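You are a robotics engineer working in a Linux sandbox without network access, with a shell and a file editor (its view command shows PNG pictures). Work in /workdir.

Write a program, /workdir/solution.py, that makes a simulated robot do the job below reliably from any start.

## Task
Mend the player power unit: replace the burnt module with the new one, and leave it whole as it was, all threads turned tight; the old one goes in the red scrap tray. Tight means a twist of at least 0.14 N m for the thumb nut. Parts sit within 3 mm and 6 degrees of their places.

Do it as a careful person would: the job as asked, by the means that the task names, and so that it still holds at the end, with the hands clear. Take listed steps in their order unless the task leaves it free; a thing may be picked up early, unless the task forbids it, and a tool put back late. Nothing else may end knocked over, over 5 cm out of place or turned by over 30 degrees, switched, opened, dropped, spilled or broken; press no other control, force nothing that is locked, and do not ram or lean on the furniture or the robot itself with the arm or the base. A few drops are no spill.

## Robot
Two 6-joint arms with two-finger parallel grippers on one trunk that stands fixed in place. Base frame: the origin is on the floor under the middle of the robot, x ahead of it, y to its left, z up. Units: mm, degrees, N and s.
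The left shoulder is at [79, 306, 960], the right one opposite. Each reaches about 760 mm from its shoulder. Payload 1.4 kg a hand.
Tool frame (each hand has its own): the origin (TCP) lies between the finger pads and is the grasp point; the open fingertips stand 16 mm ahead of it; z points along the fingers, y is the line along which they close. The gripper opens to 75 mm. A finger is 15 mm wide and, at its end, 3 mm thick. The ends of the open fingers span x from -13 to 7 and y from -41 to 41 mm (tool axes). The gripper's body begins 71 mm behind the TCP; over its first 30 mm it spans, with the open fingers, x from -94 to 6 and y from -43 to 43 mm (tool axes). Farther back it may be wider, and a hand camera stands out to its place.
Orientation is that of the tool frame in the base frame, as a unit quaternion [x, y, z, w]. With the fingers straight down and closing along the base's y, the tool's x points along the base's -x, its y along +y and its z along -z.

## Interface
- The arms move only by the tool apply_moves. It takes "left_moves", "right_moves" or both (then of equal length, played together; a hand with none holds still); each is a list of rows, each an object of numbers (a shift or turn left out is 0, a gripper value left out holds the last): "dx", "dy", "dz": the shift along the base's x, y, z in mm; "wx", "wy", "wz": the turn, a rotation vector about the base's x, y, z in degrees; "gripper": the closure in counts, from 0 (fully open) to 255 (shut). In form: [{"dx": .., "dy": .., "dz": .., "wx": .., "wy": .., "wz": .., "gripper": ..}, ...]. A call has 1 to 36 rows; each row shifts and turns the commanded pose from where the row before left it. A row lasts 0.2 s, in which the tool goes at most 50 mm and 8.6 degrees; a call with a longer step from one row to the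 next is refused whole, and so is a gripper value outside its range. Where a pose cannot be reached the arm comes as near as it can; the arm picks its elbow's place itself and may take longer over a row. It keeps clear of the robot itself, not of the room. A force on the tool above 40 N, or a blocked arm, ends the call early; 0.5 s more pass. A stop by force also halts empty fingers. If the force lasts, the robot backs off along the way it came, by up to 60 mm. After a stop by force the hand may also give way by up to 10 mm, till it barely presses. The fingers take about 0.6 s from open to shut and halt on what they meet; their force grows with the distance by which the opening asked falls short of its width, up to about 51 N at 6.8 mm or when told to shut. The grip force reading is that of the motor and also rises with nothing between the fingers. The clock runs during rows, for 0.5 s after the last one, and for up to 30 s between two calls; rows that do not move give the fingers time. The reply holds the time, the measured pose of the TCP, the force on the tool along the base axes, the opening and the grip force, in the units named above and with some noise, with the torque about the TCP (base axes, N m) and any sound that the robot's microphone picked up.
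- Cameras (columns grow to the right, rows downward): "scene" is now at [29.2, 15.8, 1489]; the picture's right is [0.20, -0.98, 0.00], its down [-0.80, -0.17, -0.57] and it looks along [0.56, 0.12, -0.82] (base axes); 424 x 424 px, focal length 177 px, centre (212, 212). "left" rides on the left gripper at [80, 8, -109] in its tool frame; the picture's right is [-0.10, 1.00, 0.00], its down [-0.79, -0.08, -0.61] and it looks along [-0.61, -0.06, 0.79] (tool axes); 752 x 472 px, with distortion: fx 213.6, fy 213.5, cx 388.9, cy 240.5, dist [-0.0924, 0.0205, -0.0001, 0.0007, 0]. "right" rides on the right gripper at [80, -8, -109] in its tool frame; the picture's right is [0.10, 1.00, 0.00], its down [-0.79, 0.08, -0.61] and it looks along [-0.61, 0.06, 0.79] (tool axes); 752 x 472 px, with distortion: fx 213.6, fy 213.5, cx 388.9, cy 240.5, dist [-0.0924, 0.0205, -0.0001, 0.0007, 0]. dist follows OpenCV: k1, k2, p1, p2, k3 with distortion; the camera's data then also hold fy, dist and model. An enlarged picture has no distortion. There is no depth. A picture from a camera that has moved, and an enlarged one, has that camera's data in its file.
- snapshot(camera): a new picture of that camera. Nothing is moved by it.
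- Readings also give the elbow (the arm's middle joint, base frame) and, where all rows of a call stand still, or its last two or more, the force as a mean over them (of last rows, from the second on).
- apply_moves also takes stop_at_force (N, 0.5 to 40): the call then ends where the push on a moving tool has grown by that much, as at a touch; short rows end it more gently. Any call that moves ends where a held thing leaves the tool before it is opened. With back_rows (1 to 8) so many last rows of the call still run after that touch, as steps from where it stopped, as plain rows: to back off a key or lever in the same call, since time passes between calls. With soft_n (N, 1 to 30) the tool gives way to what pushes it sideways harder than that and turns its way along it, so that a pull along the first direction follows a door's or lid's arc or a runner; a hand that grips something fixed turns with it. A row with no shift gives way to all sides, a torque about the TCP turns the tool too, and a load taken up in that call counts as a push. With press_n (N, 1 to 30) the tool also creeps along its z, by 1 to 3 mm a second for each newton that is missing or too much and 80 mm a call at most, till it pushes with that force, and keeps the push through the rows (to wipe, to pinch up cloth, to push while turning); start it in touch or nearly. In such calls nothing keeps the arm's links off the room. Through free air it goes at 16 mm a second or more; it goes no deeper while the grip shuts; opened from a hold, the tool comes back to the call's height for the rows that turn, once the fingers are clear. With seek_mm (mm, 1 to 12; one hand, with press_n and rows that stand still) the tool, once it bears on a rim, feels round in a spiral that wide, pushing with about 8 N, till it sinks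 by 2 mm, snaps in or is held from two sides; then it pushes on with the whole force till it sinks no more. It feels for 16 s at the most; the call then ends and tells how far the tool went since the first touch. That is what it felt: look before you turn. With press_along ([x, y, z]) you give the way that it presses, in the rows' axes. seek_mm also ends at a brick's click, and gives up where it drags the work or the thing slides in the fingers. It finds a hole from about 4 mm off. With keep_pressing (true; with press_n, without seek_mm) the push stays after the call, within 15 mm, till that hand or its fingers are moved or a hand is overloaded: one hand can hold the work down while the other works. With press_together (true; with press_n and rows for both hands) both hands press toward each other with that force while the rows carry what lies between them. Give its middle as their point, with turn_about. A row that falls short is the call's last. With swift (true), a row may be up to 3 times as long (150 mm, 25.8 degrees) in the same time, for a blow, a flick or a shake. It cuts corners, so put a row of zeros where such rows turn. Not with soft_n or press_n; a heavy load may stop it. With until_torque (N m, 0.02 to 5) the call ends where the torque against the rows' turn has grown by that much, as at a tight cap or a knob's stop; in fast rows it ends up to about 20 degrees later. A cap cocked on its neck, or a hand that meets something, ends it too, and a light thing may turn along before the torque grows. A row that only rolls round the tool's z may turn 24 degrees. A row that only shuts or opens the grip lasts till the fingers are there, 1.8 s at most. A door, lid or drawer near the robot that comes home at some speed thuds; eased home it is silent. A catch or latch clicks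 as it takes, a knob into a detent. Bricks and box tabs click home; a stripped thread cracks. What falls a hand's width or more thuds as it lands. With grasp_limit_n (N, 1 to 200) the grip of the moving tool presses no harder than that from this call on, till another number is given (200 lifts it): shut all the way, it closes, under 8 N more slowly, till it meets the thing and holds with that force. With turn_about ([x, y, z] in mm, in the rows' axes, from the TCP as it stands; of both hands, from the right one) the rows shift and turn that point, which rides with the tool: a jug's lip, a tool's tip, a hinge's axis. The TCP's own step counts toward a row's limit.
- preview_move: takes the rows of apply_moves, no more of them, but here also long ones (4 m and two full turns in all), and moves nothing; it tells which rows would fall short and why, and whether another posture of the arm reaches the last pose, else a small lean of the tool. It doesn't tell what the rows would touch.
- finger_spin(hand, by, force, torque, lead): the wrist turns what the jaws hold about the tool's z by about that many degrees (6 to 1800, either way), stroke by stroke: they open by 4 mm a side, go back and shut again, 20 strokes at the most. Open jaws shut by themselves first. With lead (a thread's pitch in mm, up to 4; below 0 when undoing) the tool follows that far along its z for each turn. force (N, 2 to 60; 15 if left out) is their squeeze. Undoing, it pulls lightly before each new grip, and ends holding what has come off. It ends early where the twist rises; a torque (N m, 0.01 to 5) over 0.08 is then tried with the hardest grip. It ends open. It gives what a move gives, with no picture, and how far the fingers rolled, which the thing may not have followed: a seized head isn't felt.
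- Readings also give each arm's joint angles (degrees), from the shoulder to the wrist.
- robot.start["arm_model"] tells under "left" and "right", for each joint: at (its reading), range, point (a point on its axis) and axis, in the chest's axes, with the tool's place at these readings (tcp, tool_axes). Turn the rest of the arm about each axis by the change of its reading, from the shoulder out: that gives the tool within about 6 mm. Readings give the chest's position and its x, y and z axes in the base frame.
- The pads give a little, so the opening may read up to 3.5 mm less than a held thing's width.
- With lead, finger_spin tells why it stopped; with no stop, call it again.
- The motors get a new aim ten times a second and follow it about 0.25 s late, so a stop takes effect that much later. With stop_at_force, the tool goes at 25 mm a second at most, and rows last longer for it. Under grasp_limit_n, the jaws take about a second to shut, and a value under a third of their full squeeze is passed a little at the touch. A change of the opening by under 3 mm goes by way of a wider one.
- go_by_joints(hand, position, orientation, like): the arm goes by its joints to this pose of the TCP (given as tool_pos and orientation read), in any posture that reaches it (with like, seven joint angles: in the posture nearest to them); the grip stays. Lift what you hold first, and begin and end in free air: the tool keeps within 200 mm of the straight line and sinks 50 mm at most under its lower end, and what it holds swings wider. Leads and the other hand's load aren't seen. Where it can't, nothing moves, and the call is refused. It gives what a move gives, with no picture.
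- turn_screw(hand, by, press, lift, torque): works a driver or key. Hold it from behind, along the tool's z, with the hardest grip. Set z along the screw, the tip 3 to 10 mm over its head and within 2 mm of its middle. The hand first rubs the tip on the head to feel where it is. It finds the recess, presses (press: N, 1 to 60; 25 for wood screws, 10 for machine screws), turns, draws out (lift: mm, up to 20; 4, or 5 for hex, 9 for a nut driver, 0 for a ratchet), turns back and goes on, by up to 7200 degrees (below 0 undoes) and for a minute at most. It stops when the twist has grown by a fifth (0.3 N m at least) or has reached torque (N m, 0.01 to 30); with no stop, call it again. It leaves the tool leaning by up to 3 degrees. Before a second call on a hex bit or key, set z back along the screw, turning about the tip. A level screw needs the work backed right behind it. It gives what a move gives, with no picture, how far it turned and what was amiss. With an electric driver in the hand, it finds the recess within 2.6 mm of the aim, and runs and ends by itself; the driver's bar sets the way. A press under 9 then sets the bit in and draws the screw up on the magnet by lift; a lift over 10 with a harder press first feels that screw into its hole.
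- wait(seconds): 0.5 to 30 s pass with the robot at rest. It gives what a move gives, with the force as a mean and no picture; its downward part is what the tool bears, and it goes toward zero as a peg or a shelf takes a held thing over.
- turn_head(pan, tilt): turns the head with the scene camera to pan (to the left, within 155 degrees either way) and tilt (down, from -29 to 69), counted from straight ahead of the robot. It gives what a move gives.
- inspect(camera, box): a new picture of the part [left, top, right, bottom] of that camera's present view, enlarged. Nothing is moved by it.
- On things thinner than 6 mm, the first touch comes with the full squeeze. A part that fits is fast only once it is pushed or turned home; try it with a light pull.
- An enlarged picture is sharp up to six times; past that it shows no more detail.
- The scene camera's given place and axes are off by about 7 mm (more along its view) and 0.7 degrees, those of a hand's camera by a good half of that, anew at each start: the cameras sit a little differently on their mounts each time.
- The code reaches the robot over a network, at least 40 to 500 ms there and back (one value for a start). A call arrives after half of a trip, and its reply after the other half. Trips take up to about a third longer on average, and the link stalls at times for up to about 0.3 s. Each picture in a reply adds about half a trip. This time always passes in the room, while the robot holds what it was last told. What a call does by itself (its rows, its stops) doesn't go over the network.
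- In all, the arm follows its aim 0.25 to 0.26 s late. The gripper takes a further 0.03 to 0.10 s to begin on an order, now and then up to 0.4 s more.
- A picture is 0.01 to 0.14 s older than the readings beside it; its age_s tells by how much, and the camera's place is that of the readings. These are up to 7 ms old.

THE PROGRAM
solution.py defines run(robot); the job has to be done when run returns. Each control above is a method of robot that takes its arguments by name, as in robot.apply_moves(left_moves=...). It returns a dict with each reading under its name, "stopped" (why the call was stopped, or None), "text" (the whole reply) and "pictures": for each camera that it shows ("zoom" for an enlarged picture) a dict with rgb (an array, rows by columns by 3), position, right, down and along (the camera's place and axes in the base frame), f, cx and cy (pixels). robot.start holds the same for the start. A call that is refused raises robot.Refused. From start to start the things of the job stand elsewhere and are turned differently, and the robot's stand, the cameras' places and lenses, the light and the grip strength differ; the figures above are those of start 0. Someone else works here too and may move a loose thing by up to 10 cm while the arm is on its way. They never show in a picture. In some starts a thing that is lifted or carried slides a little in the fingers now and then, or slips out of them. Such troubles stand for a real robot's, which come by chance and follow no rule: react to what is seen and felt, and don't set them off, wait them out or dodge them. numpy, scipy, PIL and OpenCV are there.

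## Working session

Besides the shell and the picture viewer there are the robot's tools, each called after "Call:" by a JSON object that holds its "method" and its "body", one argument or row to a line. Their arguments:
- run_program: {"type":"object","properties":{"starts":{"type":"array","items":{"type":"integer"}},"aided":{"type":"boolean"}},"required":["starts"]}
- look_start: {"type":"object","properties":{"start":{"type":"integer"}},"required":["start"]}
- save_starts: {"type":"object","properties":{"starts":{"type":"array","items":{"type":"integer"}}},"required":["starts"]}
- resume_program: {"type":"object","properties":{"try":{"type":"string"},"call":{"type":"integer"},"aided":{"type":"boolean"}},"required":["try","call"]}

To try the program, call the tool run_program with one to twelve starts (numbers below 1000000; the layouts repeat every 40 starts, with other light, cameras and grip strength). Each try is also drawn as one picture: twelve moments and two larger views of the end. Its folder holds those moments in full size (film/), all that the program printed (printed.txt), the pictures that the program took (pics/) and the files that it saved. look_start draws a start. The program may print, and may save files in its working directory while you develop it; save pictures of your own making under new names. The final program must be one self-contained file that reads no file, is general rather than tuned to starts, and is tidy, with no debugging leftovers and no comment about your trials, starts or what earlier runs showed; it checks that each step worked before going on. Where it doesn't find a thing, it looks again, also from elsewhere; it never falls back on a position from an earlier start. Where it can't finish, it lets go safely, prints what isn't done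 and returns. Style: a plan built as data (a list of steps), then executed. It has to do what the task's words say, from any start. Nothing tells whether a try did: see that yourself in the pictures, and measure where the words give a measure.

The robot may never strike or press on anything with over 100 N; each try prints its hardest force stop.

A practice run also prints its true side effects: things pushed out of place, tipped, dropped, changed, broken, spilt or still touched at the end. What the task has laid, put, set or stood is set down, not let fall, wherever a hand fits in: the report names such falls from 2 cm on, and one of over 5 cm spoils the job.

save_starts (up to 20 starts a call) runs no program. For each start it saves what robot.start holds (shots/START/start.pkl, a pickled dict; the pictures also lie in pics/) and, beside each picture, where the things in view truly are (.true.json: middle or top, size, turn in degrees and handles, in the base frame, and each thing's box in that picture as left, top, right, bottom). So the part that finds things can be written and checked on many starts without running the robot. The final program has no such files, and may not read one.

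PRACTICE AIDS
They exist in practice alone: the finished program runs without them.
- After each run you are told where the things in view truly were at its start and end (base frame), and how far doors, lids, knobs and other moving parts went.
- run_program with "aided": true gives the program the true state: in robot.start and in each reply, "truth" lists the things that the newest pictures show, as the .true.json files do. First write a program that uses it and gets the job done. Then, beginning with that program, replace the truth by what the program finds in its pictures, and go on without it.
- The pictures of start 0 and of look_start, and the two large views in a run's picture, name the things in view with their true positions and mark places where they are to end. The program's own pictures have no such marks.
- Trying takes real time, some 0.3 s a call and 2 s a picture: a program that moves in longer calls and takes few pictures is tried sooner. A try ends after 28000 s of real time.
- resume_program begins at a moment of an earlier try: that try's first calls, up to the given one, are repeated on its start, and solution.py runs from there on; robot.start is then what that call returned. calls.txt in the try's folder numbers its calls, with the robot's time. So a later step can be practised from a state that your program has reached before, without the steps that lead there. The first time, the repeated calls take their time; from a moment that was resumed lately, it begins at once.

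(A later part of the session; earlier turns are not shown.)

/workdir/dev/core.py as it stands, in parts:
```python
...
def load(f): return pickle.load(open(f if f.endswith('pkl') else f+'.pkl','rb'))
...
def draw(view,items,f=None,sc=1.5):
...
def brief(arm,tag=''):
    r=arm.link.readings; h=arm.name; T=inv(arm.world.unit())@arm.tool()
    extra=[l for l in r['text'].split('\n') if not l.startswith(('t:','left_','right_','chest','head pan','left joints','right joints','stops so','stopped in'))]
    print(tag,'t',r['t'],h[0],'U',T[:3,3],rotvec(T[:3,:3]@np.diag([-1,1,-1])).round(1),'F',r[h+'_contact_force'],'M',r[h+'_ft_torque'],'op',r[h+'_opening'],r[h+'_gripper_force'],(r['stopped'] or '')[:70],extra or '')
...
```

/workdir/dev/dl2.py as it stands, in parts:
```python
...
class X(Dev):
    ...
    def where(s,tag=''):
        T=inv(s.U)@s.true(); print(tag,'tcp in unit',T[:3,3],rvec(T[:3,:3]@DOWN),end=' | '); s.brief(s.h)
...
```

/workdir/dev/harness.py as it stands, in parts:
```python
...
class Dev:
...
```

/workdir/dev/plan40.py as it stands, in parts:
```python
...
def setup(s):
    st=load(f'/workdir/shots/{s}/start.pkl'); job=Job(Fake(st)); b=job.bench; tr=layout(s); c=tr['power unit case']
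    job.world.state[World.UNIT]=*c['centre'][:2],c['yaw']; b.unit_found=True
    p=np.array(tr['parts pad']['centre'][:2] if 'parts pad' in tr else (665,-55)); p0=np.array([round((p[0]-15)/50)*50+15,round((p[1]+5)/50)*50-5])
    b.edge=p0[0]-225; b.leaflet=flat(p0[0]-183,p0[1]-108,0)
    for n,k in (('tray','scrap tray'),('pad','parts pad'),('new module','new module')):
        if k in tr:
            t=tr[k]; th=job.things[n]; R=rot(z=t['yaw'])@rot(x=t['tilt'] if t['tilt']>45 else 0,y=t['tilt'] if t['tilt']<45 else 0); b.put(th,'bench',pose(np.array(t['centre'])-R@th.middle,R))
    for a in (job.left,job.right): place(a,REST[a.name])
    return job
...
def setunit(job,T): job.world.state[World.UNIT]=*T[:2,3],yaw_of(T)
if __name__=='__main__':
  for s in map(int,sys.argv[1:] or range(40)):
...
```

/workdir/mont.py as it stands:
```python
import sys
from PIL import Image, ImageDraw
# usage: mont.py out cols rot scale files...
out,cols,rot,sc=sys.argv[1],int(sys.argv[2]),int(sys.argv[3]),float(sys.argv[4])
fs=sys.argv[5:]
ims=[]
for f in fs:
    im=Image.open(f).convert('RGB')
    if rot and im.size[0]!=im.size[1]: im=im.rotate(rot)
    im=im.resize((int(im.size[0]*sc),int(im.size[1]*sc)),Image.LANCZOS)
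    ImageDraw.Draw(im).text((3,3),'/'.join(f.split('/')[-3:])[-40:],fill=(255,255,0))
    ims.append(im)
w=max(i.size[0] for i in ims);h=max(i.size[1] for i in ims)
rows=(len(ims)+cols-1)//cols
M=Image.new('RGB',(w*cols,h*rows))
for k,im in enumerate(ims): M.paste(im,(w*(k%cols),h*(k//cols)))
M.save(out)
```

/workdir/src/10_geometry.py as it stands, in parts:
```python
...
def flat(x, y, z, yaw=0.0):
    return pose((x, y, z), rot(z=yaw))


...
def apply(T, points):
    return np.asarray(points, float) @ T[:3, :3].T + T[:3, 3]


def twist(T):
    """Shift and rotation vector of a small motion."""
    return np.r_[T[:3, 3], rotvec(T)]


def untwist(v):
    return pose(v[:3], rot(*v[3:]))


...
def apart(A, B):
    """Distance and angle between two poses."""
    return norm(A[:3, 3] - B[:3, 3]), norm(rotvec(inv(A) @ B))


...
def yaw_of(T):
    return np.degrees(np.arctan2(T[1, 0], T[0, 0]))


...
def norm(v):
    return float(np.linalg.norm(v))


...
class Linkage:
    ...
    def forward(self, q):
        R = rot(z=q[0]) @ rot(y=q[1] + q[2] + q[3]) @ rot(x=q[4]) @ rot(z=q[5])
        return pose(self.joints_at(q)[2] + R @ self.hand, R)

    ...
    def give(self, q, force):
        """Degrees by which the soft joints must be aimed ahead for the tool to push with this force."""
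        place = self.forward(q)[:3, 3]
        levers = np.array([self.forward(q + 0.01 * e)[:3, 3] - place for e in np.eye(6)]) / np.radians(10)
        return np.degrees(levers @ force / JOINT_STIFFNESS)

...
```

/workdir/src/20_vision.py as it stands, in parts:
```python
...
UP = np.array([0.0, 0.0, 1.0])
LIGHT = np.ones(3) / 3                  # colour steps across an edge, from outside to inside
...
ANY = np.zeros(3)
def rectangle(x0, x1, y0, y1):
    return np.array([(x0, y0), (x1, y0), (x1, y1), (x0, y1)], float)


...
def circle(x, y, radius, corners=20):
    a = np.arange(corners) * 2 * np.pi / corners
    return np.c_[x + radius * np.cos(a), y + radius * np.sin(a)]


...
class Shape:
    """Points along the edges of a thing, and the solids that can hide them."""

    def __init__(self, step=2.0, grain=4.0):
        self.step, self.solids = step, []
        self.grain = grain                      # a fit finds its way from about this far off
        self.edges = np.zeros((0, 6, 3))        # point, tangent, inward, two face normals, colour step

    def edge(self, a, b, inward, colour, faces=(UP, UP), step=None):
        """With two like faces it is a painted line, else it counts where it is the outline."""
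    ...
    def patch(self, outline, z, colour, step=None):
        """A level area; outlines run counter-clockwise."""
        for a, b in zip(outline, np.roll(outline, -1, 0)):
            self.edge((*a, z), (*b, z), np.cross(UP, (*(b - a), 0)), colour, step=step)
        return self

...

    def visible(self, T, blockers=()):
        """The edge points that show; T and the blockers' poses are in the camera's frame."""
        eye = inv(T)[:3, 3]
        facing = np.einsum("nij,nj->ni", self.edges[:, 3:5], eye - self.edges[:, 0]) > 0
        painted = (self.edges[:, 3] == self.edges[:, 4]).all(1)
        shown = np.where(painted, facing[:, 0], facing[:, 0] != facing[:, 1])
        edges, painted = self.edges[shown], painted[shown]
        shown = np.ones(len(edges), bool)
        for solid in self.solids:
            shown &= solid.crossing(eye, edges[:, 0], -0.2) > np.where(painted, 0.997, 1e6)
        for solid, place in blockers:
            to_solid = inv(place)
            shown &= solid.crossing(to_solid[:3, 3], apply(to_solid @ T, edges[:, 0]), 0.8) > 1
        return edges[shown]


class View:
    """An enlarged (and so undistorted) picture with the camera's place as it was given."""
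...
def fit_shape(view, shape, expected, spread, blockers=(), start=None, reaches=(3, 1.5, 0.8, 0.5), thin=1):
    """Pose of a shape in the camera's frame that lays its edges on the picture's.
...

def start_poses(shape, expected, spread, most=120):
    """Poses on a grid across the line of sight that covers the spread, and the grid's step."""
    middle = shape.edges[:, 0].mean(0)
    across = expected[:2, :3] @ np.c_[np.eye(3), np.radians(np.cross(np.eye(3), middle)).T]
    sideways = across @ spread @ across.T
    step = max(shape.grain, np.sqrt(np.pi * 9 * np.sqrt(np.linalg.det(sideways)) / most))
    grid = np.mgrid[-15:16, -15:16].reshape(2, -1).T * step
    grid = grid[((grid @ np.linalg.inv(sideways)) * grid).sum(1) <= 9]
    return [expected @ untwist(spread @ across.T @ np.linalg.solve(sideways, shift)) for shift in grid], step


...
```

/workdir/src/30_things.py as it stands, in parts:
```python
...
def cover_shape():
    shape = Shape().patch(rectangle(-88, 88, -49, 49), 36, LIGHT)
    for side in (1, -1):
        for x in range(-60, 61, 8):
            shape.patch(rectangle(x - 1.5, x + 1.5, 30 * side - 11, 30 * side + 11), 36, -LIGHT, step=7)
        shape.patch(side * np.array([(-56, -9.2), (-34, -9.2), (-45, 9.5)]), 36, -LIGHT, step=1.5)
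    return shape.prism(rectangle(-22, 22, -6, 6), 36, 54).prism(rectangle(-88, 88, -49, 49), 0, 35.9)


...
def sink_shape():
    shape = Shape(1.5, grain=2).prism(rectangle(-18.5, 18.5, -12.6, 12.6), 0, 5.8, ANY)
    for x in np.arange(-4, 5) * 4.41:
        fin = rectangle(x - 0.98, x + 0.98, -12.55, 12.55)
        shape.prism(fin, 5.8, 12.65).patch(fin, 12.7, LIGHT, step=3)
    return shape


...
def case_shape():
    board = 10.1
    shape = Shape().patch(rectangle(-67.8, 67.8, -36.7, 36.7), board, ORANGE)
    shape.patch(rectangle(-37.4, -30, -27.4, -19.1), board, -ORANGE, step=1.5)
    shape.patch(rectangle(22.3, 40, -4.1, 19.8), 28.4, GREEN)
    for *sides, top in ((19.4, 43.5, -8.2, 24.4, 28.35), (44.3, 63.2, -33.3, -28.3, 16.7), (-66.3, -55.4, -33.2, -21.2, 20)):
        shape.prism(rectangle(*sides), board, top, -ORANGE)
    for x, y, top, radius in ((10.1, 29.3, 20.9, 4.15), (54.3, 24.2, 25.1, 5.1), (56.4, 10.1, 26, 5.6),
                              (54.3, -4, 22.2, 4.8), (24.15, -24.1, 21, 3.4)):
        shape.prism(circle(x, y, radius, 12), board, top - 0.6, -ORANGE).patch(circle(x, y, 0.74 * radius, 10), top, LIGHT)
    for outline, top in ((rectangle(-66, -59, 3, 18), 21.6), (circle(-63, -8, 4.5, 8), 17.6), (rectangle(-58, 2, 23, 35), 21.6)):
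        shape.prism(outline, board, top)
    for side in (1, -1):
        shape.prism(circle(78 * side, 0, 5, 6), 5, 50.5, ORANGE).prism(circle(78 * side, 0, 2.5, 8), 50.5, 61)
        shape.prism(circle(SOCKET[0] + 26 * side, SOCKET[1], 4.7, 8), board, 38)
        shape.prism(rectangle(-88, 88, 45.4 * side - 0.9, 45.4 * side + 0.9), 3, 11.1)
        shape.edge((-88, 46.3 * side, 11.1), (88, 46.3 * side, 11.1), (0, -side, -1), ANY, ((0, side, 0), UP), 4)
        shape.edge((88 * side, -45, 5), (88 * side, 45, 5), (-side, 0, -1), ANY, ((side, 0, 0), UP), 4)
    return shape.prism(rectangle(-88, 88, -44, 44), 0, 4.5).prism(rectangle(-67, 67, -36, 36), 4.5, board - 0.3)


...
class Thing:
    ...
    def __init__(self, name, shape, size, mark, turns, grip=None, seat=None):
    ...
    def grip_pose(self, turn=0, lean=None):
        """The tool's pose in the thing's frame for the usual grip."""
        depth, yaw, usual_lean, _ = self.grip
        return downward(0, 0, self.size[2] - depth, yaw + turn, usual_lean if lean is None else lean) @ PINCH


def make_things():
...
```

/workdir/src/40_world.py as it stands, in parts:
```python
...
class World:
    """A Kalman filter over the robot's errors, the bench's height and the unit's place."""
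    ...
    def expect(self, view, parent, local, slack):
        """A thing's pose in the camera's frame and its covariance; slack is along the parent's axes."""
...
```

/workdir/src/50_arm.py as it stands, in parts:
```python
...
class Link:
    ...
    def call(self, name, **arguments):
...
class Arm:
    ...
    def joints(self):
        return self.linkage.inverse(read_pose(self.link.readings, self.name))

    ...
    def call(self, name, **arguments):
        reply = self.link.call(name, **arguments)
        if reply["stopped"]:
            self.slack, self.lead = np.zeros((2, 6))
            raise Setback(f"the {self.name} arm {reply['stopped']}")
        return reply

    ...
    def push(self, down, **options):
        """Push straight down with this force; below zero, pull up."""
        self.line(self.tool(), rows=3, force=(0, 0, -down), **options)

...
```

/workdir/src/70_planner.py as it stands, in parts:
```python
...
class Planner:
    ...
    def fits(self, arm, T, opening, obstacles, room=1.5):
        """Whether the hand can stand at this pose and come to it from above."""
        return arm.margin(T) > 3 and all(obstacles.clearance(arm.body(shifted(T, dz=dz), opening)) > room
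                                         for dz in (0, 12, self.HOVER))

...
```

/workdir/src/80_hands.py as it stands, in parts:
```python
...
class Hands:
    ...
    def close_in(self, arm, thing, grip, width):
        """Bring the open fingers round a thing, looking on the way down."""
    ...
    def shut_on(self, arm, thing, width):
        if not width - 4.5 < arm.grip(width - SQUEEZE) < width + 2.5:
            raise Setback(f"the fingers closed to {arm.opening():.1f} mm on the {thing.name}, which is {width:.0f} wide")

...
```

```bash
cd /workdir; cat runs/022_start27/printed.txt | cut -c1-200 | head -70
cat > solution.py <<'E'
import sys; sys.path.insert(0,'/workdir/dev')
from harness import *
def run(robot):
    d=Dev(robot,'/workdir/runs/027_start0/state7.pkl'); j=d.job; L,R=j.left,j.right; w=j.world
    brief(R,'start')
    q=R.joints(); lk=R.linkage
    way=(lk.forward(q+lk.give(q,(0,0,-1)))[:3,3]-lk.forward(q)[:3,3]); print('way',way,'q',q)
    u=way/norm(way)
    for n in (8,12,16):
        r=j.link.call('apply_moves',right_moves=[{'dx':0}]*20,press_n=n*abs(u[2]),press_along=[float(x) for x in u],keep_pressing=True); brief(R,'press %d'%n); print(r['text'][:300])
    j.link.call('wait',seconds=2); brief(R,'wait')
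    t=j.things['burnt module']
    j.close_in(L,t,t.grip_pose(lean=25),20); brief(R,'   ')
    j.shut_on(L,t,20); brief(L,'shut')
    for f in (3,5,6,7,8,9,10,11,12,13):
        L.push(-f); brief(L,f); brief(R,'      ')
        if 'pop' in j.link.readings['text']: break
E
```

```text
4 t 309.1 r U [41.78 -3.71 36.96] [ -22.7   77.2 -128.5] F [-0.4, -0.1, 3.9] M [0.05, 0.02, 0.01] op 0.0 44.4  
5.5 t 310.2 r U [43.45 -2.93 36.75] [ -22.6   77.  -128.7] F [-0.5, -0.3, 4.7] M [0.09, -0.03, 0.02] op 0.0 44.8  
None
a score 0.59 344 innov [0.59 0.49 0.28] [ 0.09 -0.05 -0.13]
b score 0.80 266 innov [ 0.85  0.19 -0.47] [-0.06  0.05 -0.12]
 t 313.8 l U [-25.28  -5.89  42.57] [ -0.1 -24.9   0.2] F [-0.2, -0.3, -0.8] M [-0.03, -0.01, 0.01] op 36.2 0.0  
 t 314.8 l U [-26.43  -5.79  42.74] [ -0.2 -25.    0.3] F [0.5, 0.7, -0.6] M [0.01, -0.01, 0.0] op 23.8 45.0  
1 t 315.7 l U [-25.16  -6.15  42.45] [ -0.3 -24.9   0.1] F [-0.8, 0.2, 0.1] M [-0.01, -0.03, 0.04] op 23.8 44.9  
2 t 316.7 l U [-25.02  -5.78  42.75] [ -0.1 -25.    0.1] F [-0.2, -0.2, -0.5] M [0.03, 0.02, 0.02] op 23.8 45.1  
3 t 317.6 l U [-24.55  -5.42  43.85] [ -0.1 -25.    0.1] F [0.0, -0.1, -0.2] M [0.02, 0.01, 0.02] op 23.8 45.3  
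4 t 318.6 l U [-23.05  -3.54  45.95] [  0.2 -25.5  -0. ] F [-0.2, -0.1, 0.1] M [0.02, 0.01, -0.01] op 23.8 44.8  
 t 319.8 l U [-25.93  -7.84  51.19] [ -0.6 -25.    0.2] F [-1.6, -1.1, 0.2] M [0.03, 0.0, 0.02] op 23.8 45.3  
    power unit case [449.0, 294.0, 780.0] -69.0 0 [750.0, 811.0] 
    heat sink [435.0, 310.0, 829.0] -69.0 0 [822.0, 835.0] 
    heat sink clamp [459.0, 440.0, 791.0] 41.0 90 [786.0, 797.0] 
    burnt module [437.0, 310.0, 771.0] -69.0 0 [764.0, 778.0] 
 t 324.2 l U [-79.28 142.34  34.46] [ 19.9 -19.8  88.2] F [0.8, 1.0, 1.1] M [0.02, 0.07, -0.02] op 23.8 44.9  
 t 325.7 l U [-80.07 140.68  19.9 ] [ 19.7 -19.4  88.1] F [-2.4, -1.7, 2.7] M [0.05, -0.08, 0.0] op 23.8 44.7  
 t 327.8 l U [-79.92 139.93  39.5 ] [ 19.1 -19.1  88.2] F [0.6, 0.1, -1.0] M [-0.01, 0.0, 0.01] op 39.9 0.0  
    power unit case [449.0, 294.0, 780.0] -69.0 0 [750.0, 811.0] 
    heat sink [556.0, 418.0, 756.0] 20.0 0 [750.0, 763.0] 
    heat sink clamp [459.0, 440.0, 791.0] 41.0 90 [786.0, 797.0] 
h score 0.80 398 innov [-0.91  0.72  0.02] [0.06 0.02 0.25]
j score 0.79 313 innov [ 1.46 -0.75 -0.2 ] [-0.04 -0.   -0.22]
k score 0.78 271 innov [ 0.08  0.1  -0.33] [-0.02  0.02 -0.04]
 t 338.1 l U [-25.85  -6.11  34.12] [  0. -25.  -0.] F [-0.2, 1.6, 0.0] M [0.0, 0.03, -0.03] op 32.1 0.0  
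    power unit case [449.0, 294.0, 780.0] -69.0 0 [750.0, 811.0] 
    burnt module [437.0, 310.0, 771.0] -69.0 0 [764.0, 778.0] 
stored after 38 calls
 t 339.6 l U [-24.75  -6.08  33.63] [ -0.1 -24.9  -0.3] F [-2.1, -0.5, 0.6] M [0.01, -0.05, -0.04] op 20.2 57.2  
2 t 340.6 l U [-25.3   -5.56  34.32] [  0.  -25.   -0.2] F [0.1, 0.1, -1.7] M [0.0, -0.01, 0.0] op 20.2 56.9  
      t 340.6 r U [42.38 -3.29 36.63] [ -22.8   77.  -128.6] F [-0.2, 0.0, 5.8] M [0.08, 0.0, -0.02] op 0.0 44.2  
4 t 341.5 l U [-24.89  -5.61  34.53] [  0.  -25.   -0.2] F [-0.8, -0.4, -3.5] M [0.02, -0.04, -0.03] op 20.2 57.4  
      t 341.5 r U [42.38 -3.29 36.63] [ -22.8   77.  -128.6] F [-0.5, -0.5, 5.4] M [0.07, -0.01, 0.03] op 0.0 44.0  
6 t 342.5 l U [-25.01  -3.98  38.4 ] [  0.2 -25.3  -0.1] F [-0.6, 0.0, -0.3] M [0.01, -0.01, -0.01] op 18.7 48.7  ['heard: pop']
      t 342.5 r U [42.38 -3.29 36.63] [ -22.8   77.  -128.6] F [-0.6, -0.9, 5.4] M [0.02, -0.02, -0.04] op 0.0 44.3  ['heard: pop']
 t 343.6 l U [-24.6   -5.97  41.98] [ -0.3 -25.4  -0. ] F [-0.4, -0.2, 0.0] M [-0.02, -0.02, 0.01] op 19.0 35.2  
    power unit case [449.0, 294.0, 780.0] -69.0 0 [750.0, 811.0] 
    burnt module [434.0, 310.0, 814.0] -69.0 1 [806.0, 821.0] 
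```

Call:
{"method": "resume_program", "body": {
  "try": "runs/027_start0",
  "call": 223,
  "aided": true
}}

```text
start 0: the program ran to its end; ended at 436 s after 14 calls; force stops 0; side effects: pu burnt is still touched; picture: runs/028_start0/film.png
truly, at the start (base frame, mm): power unit case middle [528.0, 250.0, 780.0], turned -125.0 degrees; vented cover middle [528.0, 250.0, 793.0], turned -125.0 degrees; new module middle [508.0, -144.0, 757.0], turned 54.0 degrees; thumb nut middle [572.0, 314.0, 809.0], turned -125.0 degrees; thumb nut middle [484.0, 185.0, 809.0], turned -125.0 degrees; red scrap tray top [507.0, 42.0, 754.0], turned 117.0 degrees; scrap tray middle [507.0, 42.0, 760.0], turned 117.0 degrees; parts pad middle [615.0, -105.0, 754.0], turned -90.0 degrees
truly, at the end (base frame, mm): power unit case middle [465.0, 237.0, 780.0], turned -93.0 degrees; heat sink middle [562.0, 369.0, 756.0], turned 8.0 degrees; vented cover middle [489.0, 569.0, 777.0], turned -99.0 degrees; new module middle [508.0, -144.0, 757.0], turned 54.0 degrees; heat sink clamp middle [525.0, 404.0, 759.0], turned 12.0 degrees; thumb nut middle [457.0, 390.0, 757.0], turned 68.0 degrees; thumb nut middle [457.0, 442.0, 757.0], turned 92.0 degrees; burnt module middle [466.0, 256.0, 778.0], turned -93.0 degrees; red scrap tray top [507.0, 42.0, 754.0], turned 117.0 degrees; scrap tray middle [507.0, 42.0, 760.0], turned 117.0 degrees; parts pad middle [615.0, -105.0, 754.0], turned -90.0 degrees; player front panel middle [822.0, 122.0, 789.0], turned -5.0 degrees; large cross screwdriver middle [774.0, 76.0, 795.0], turned -178.0 degrees; steel rule middle [861.0, 228.0, 751.0], turned -172.0 degrees; player top cover middle [837.0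, 30.0, 765.0], turned -95.0 degrees; tweezers leg middle [864.0, 359.0, 755.0], turned to -0.0 degrees (shut 0.0, open 4.0)
truly, parts that move: tweezers leg turns from 0 (shut) to 4 (open) degrees: -0 at the start, -0 to -0 on the way, -0 at the end; narrow ribbon cable turns from -12 (shut) to 80 (open) degrees: 2 at the start, 2 to 2 on the way, 2 at the end
0 39.2  ['4.33 times; it has an f, cx and cy of its own']
way [ -3.29  -4.03 -11.05] q [ 55.82  63.71  85.72 -31.1    5.3  -87.98]
press 8 t 407.3 r U [40.72 -0.4  36.52] [ -36.2   71.8 -109.8] F [-1.9, -1.2, 6.6] M [0.04, -0.06, -0.01] op 0.0 39.0  
t: 407.3
left_tool_pos: [559.2, 368.1, 800.9]
left_orientation: [-0.07, 0.977, 0.02, 0.202]
left_contact_force: [0.8, -0.7, -0.4]
left_mean force: [0.17, 0.02, -0.2]
left_ft_torque: [-0.01, 0.02, -0.02]
left_opening: 38.8
left_gripper_force: 0.1
left_joint angles: [-7.5, 48.0, 0.0, 78.6, 30.0, 90.9,
press 12 t 412.5 r U [38.61  1.58 44.11] [ -40.2   80.2 -105.4] F [0.1, 0.7, 0.4] M [0.0, -0.02, 0.0] op 0.0 39.2 stopped in row 20 (right hand): the arm was blocked (hand on something 
t: 412.5
left_tool_pos: [559.2, 368.2, 800.8]
left_orientation: [-0.07, 0.977, 0.02, 0.202]
left_contact_force: [-0.1, -0.5, 0.1]
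left_mean force: [0.06, 0.02, -0.23]
left_ft_torque: [-0.03, -0.03, 0.0]
left_opening: 38.8
left_gripper_force: 0.1
left_joint angles: [-7.5, 48.0, 0.0, 78.6, 29.9, 90.9,
press 16 t 417.4 r U [46.92 -5.68 33.39] [-45.7  89.3 -99.6] F [2.3, 1.6, 4.8] M [0.06, -0.03, -0.01] op 0.0 39.8  
t: 417.4
left_tool_pos: [559.2, 368.2, 800.9]
left_orientation: [-0.07, 0.977, 0.02, 0.202]
left_contact_force: [-0.2, -0.4, -0.9]
left_mean force: [0.14, 0.11, -0.05]
left_ft_torque: [0.0, 0.01, 0.0]
left_opening: 38.8
left_gripper_force: 0.1
left_joint angles: [-7.5, 48.0, 0.0, 78.6, 30.0, 90.9, 0
wait t 420.2 r U [47.86 -7.   33.16] [-46.3  91.2 -98. ] F [1.5, 0.6, 9.6] M [-0.44, 0.43, 0.13] op 0.0 39.4  
    t 429.9 r U [48.58 -6.79 33.16] [-46.5  91.1 -97.8] F [1.0, -0.2, 8.8] M [-0.36, 0.47, 0.12] op 0.0 39.5  
shut t 431.6 l U [-24.01  -5.76  34.2 ] [  0. -25.   0.] F [0.5, 0.0, -0.3] M [-0.01, 0.03, -0.01] op 20.1 49.9  
3 t 433.1 l U [-23.32  -5.23  34.31] [  0.1 -25.   -0.1] F [1.1, 0.1, -1.7] M [-0.02, 0.02, -0.05] op 20.1 50.4  
       t 433.1 r U [48.59 -6.89 33.26] [-46.5  91.1 -97.8] F [0.8, -0.1, 9.0] M [-0.42, 0.49, 0.07] op 0.0 39.5  
5 t 434.5 l U [-23.32  -5.34  34.8 ] [  0.  -25.1   0. ] F [-0.6, 0.9, -2.9] M [0.02, 0.0, -0.01] op 20.1 50.0  
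       t 434.5 r U [48.69 -6.88 33.27] [-46.5  91.1 -97.8] F [2.0, -0.3, 9.3] M [-0.4, 0.46, 0.17] op 0.0 39.4  
6 t 436.0 l U [-22.71   0.48  42.45] [  1.4 -25.4  -0.2] F [0.4, 1.0, -0.9] M [-0.02, 0.0, -0.01] op 18.7 43.7  ['heard: pop']
       t 436.0 r U [48.69 -6.88 33.27] [-46.5  91.1 -97.8] F [2.1, 0.9, 9.2] M [-0.38, 0.44, 0.06] op 0.0 39.2  ['heard: pop']
```

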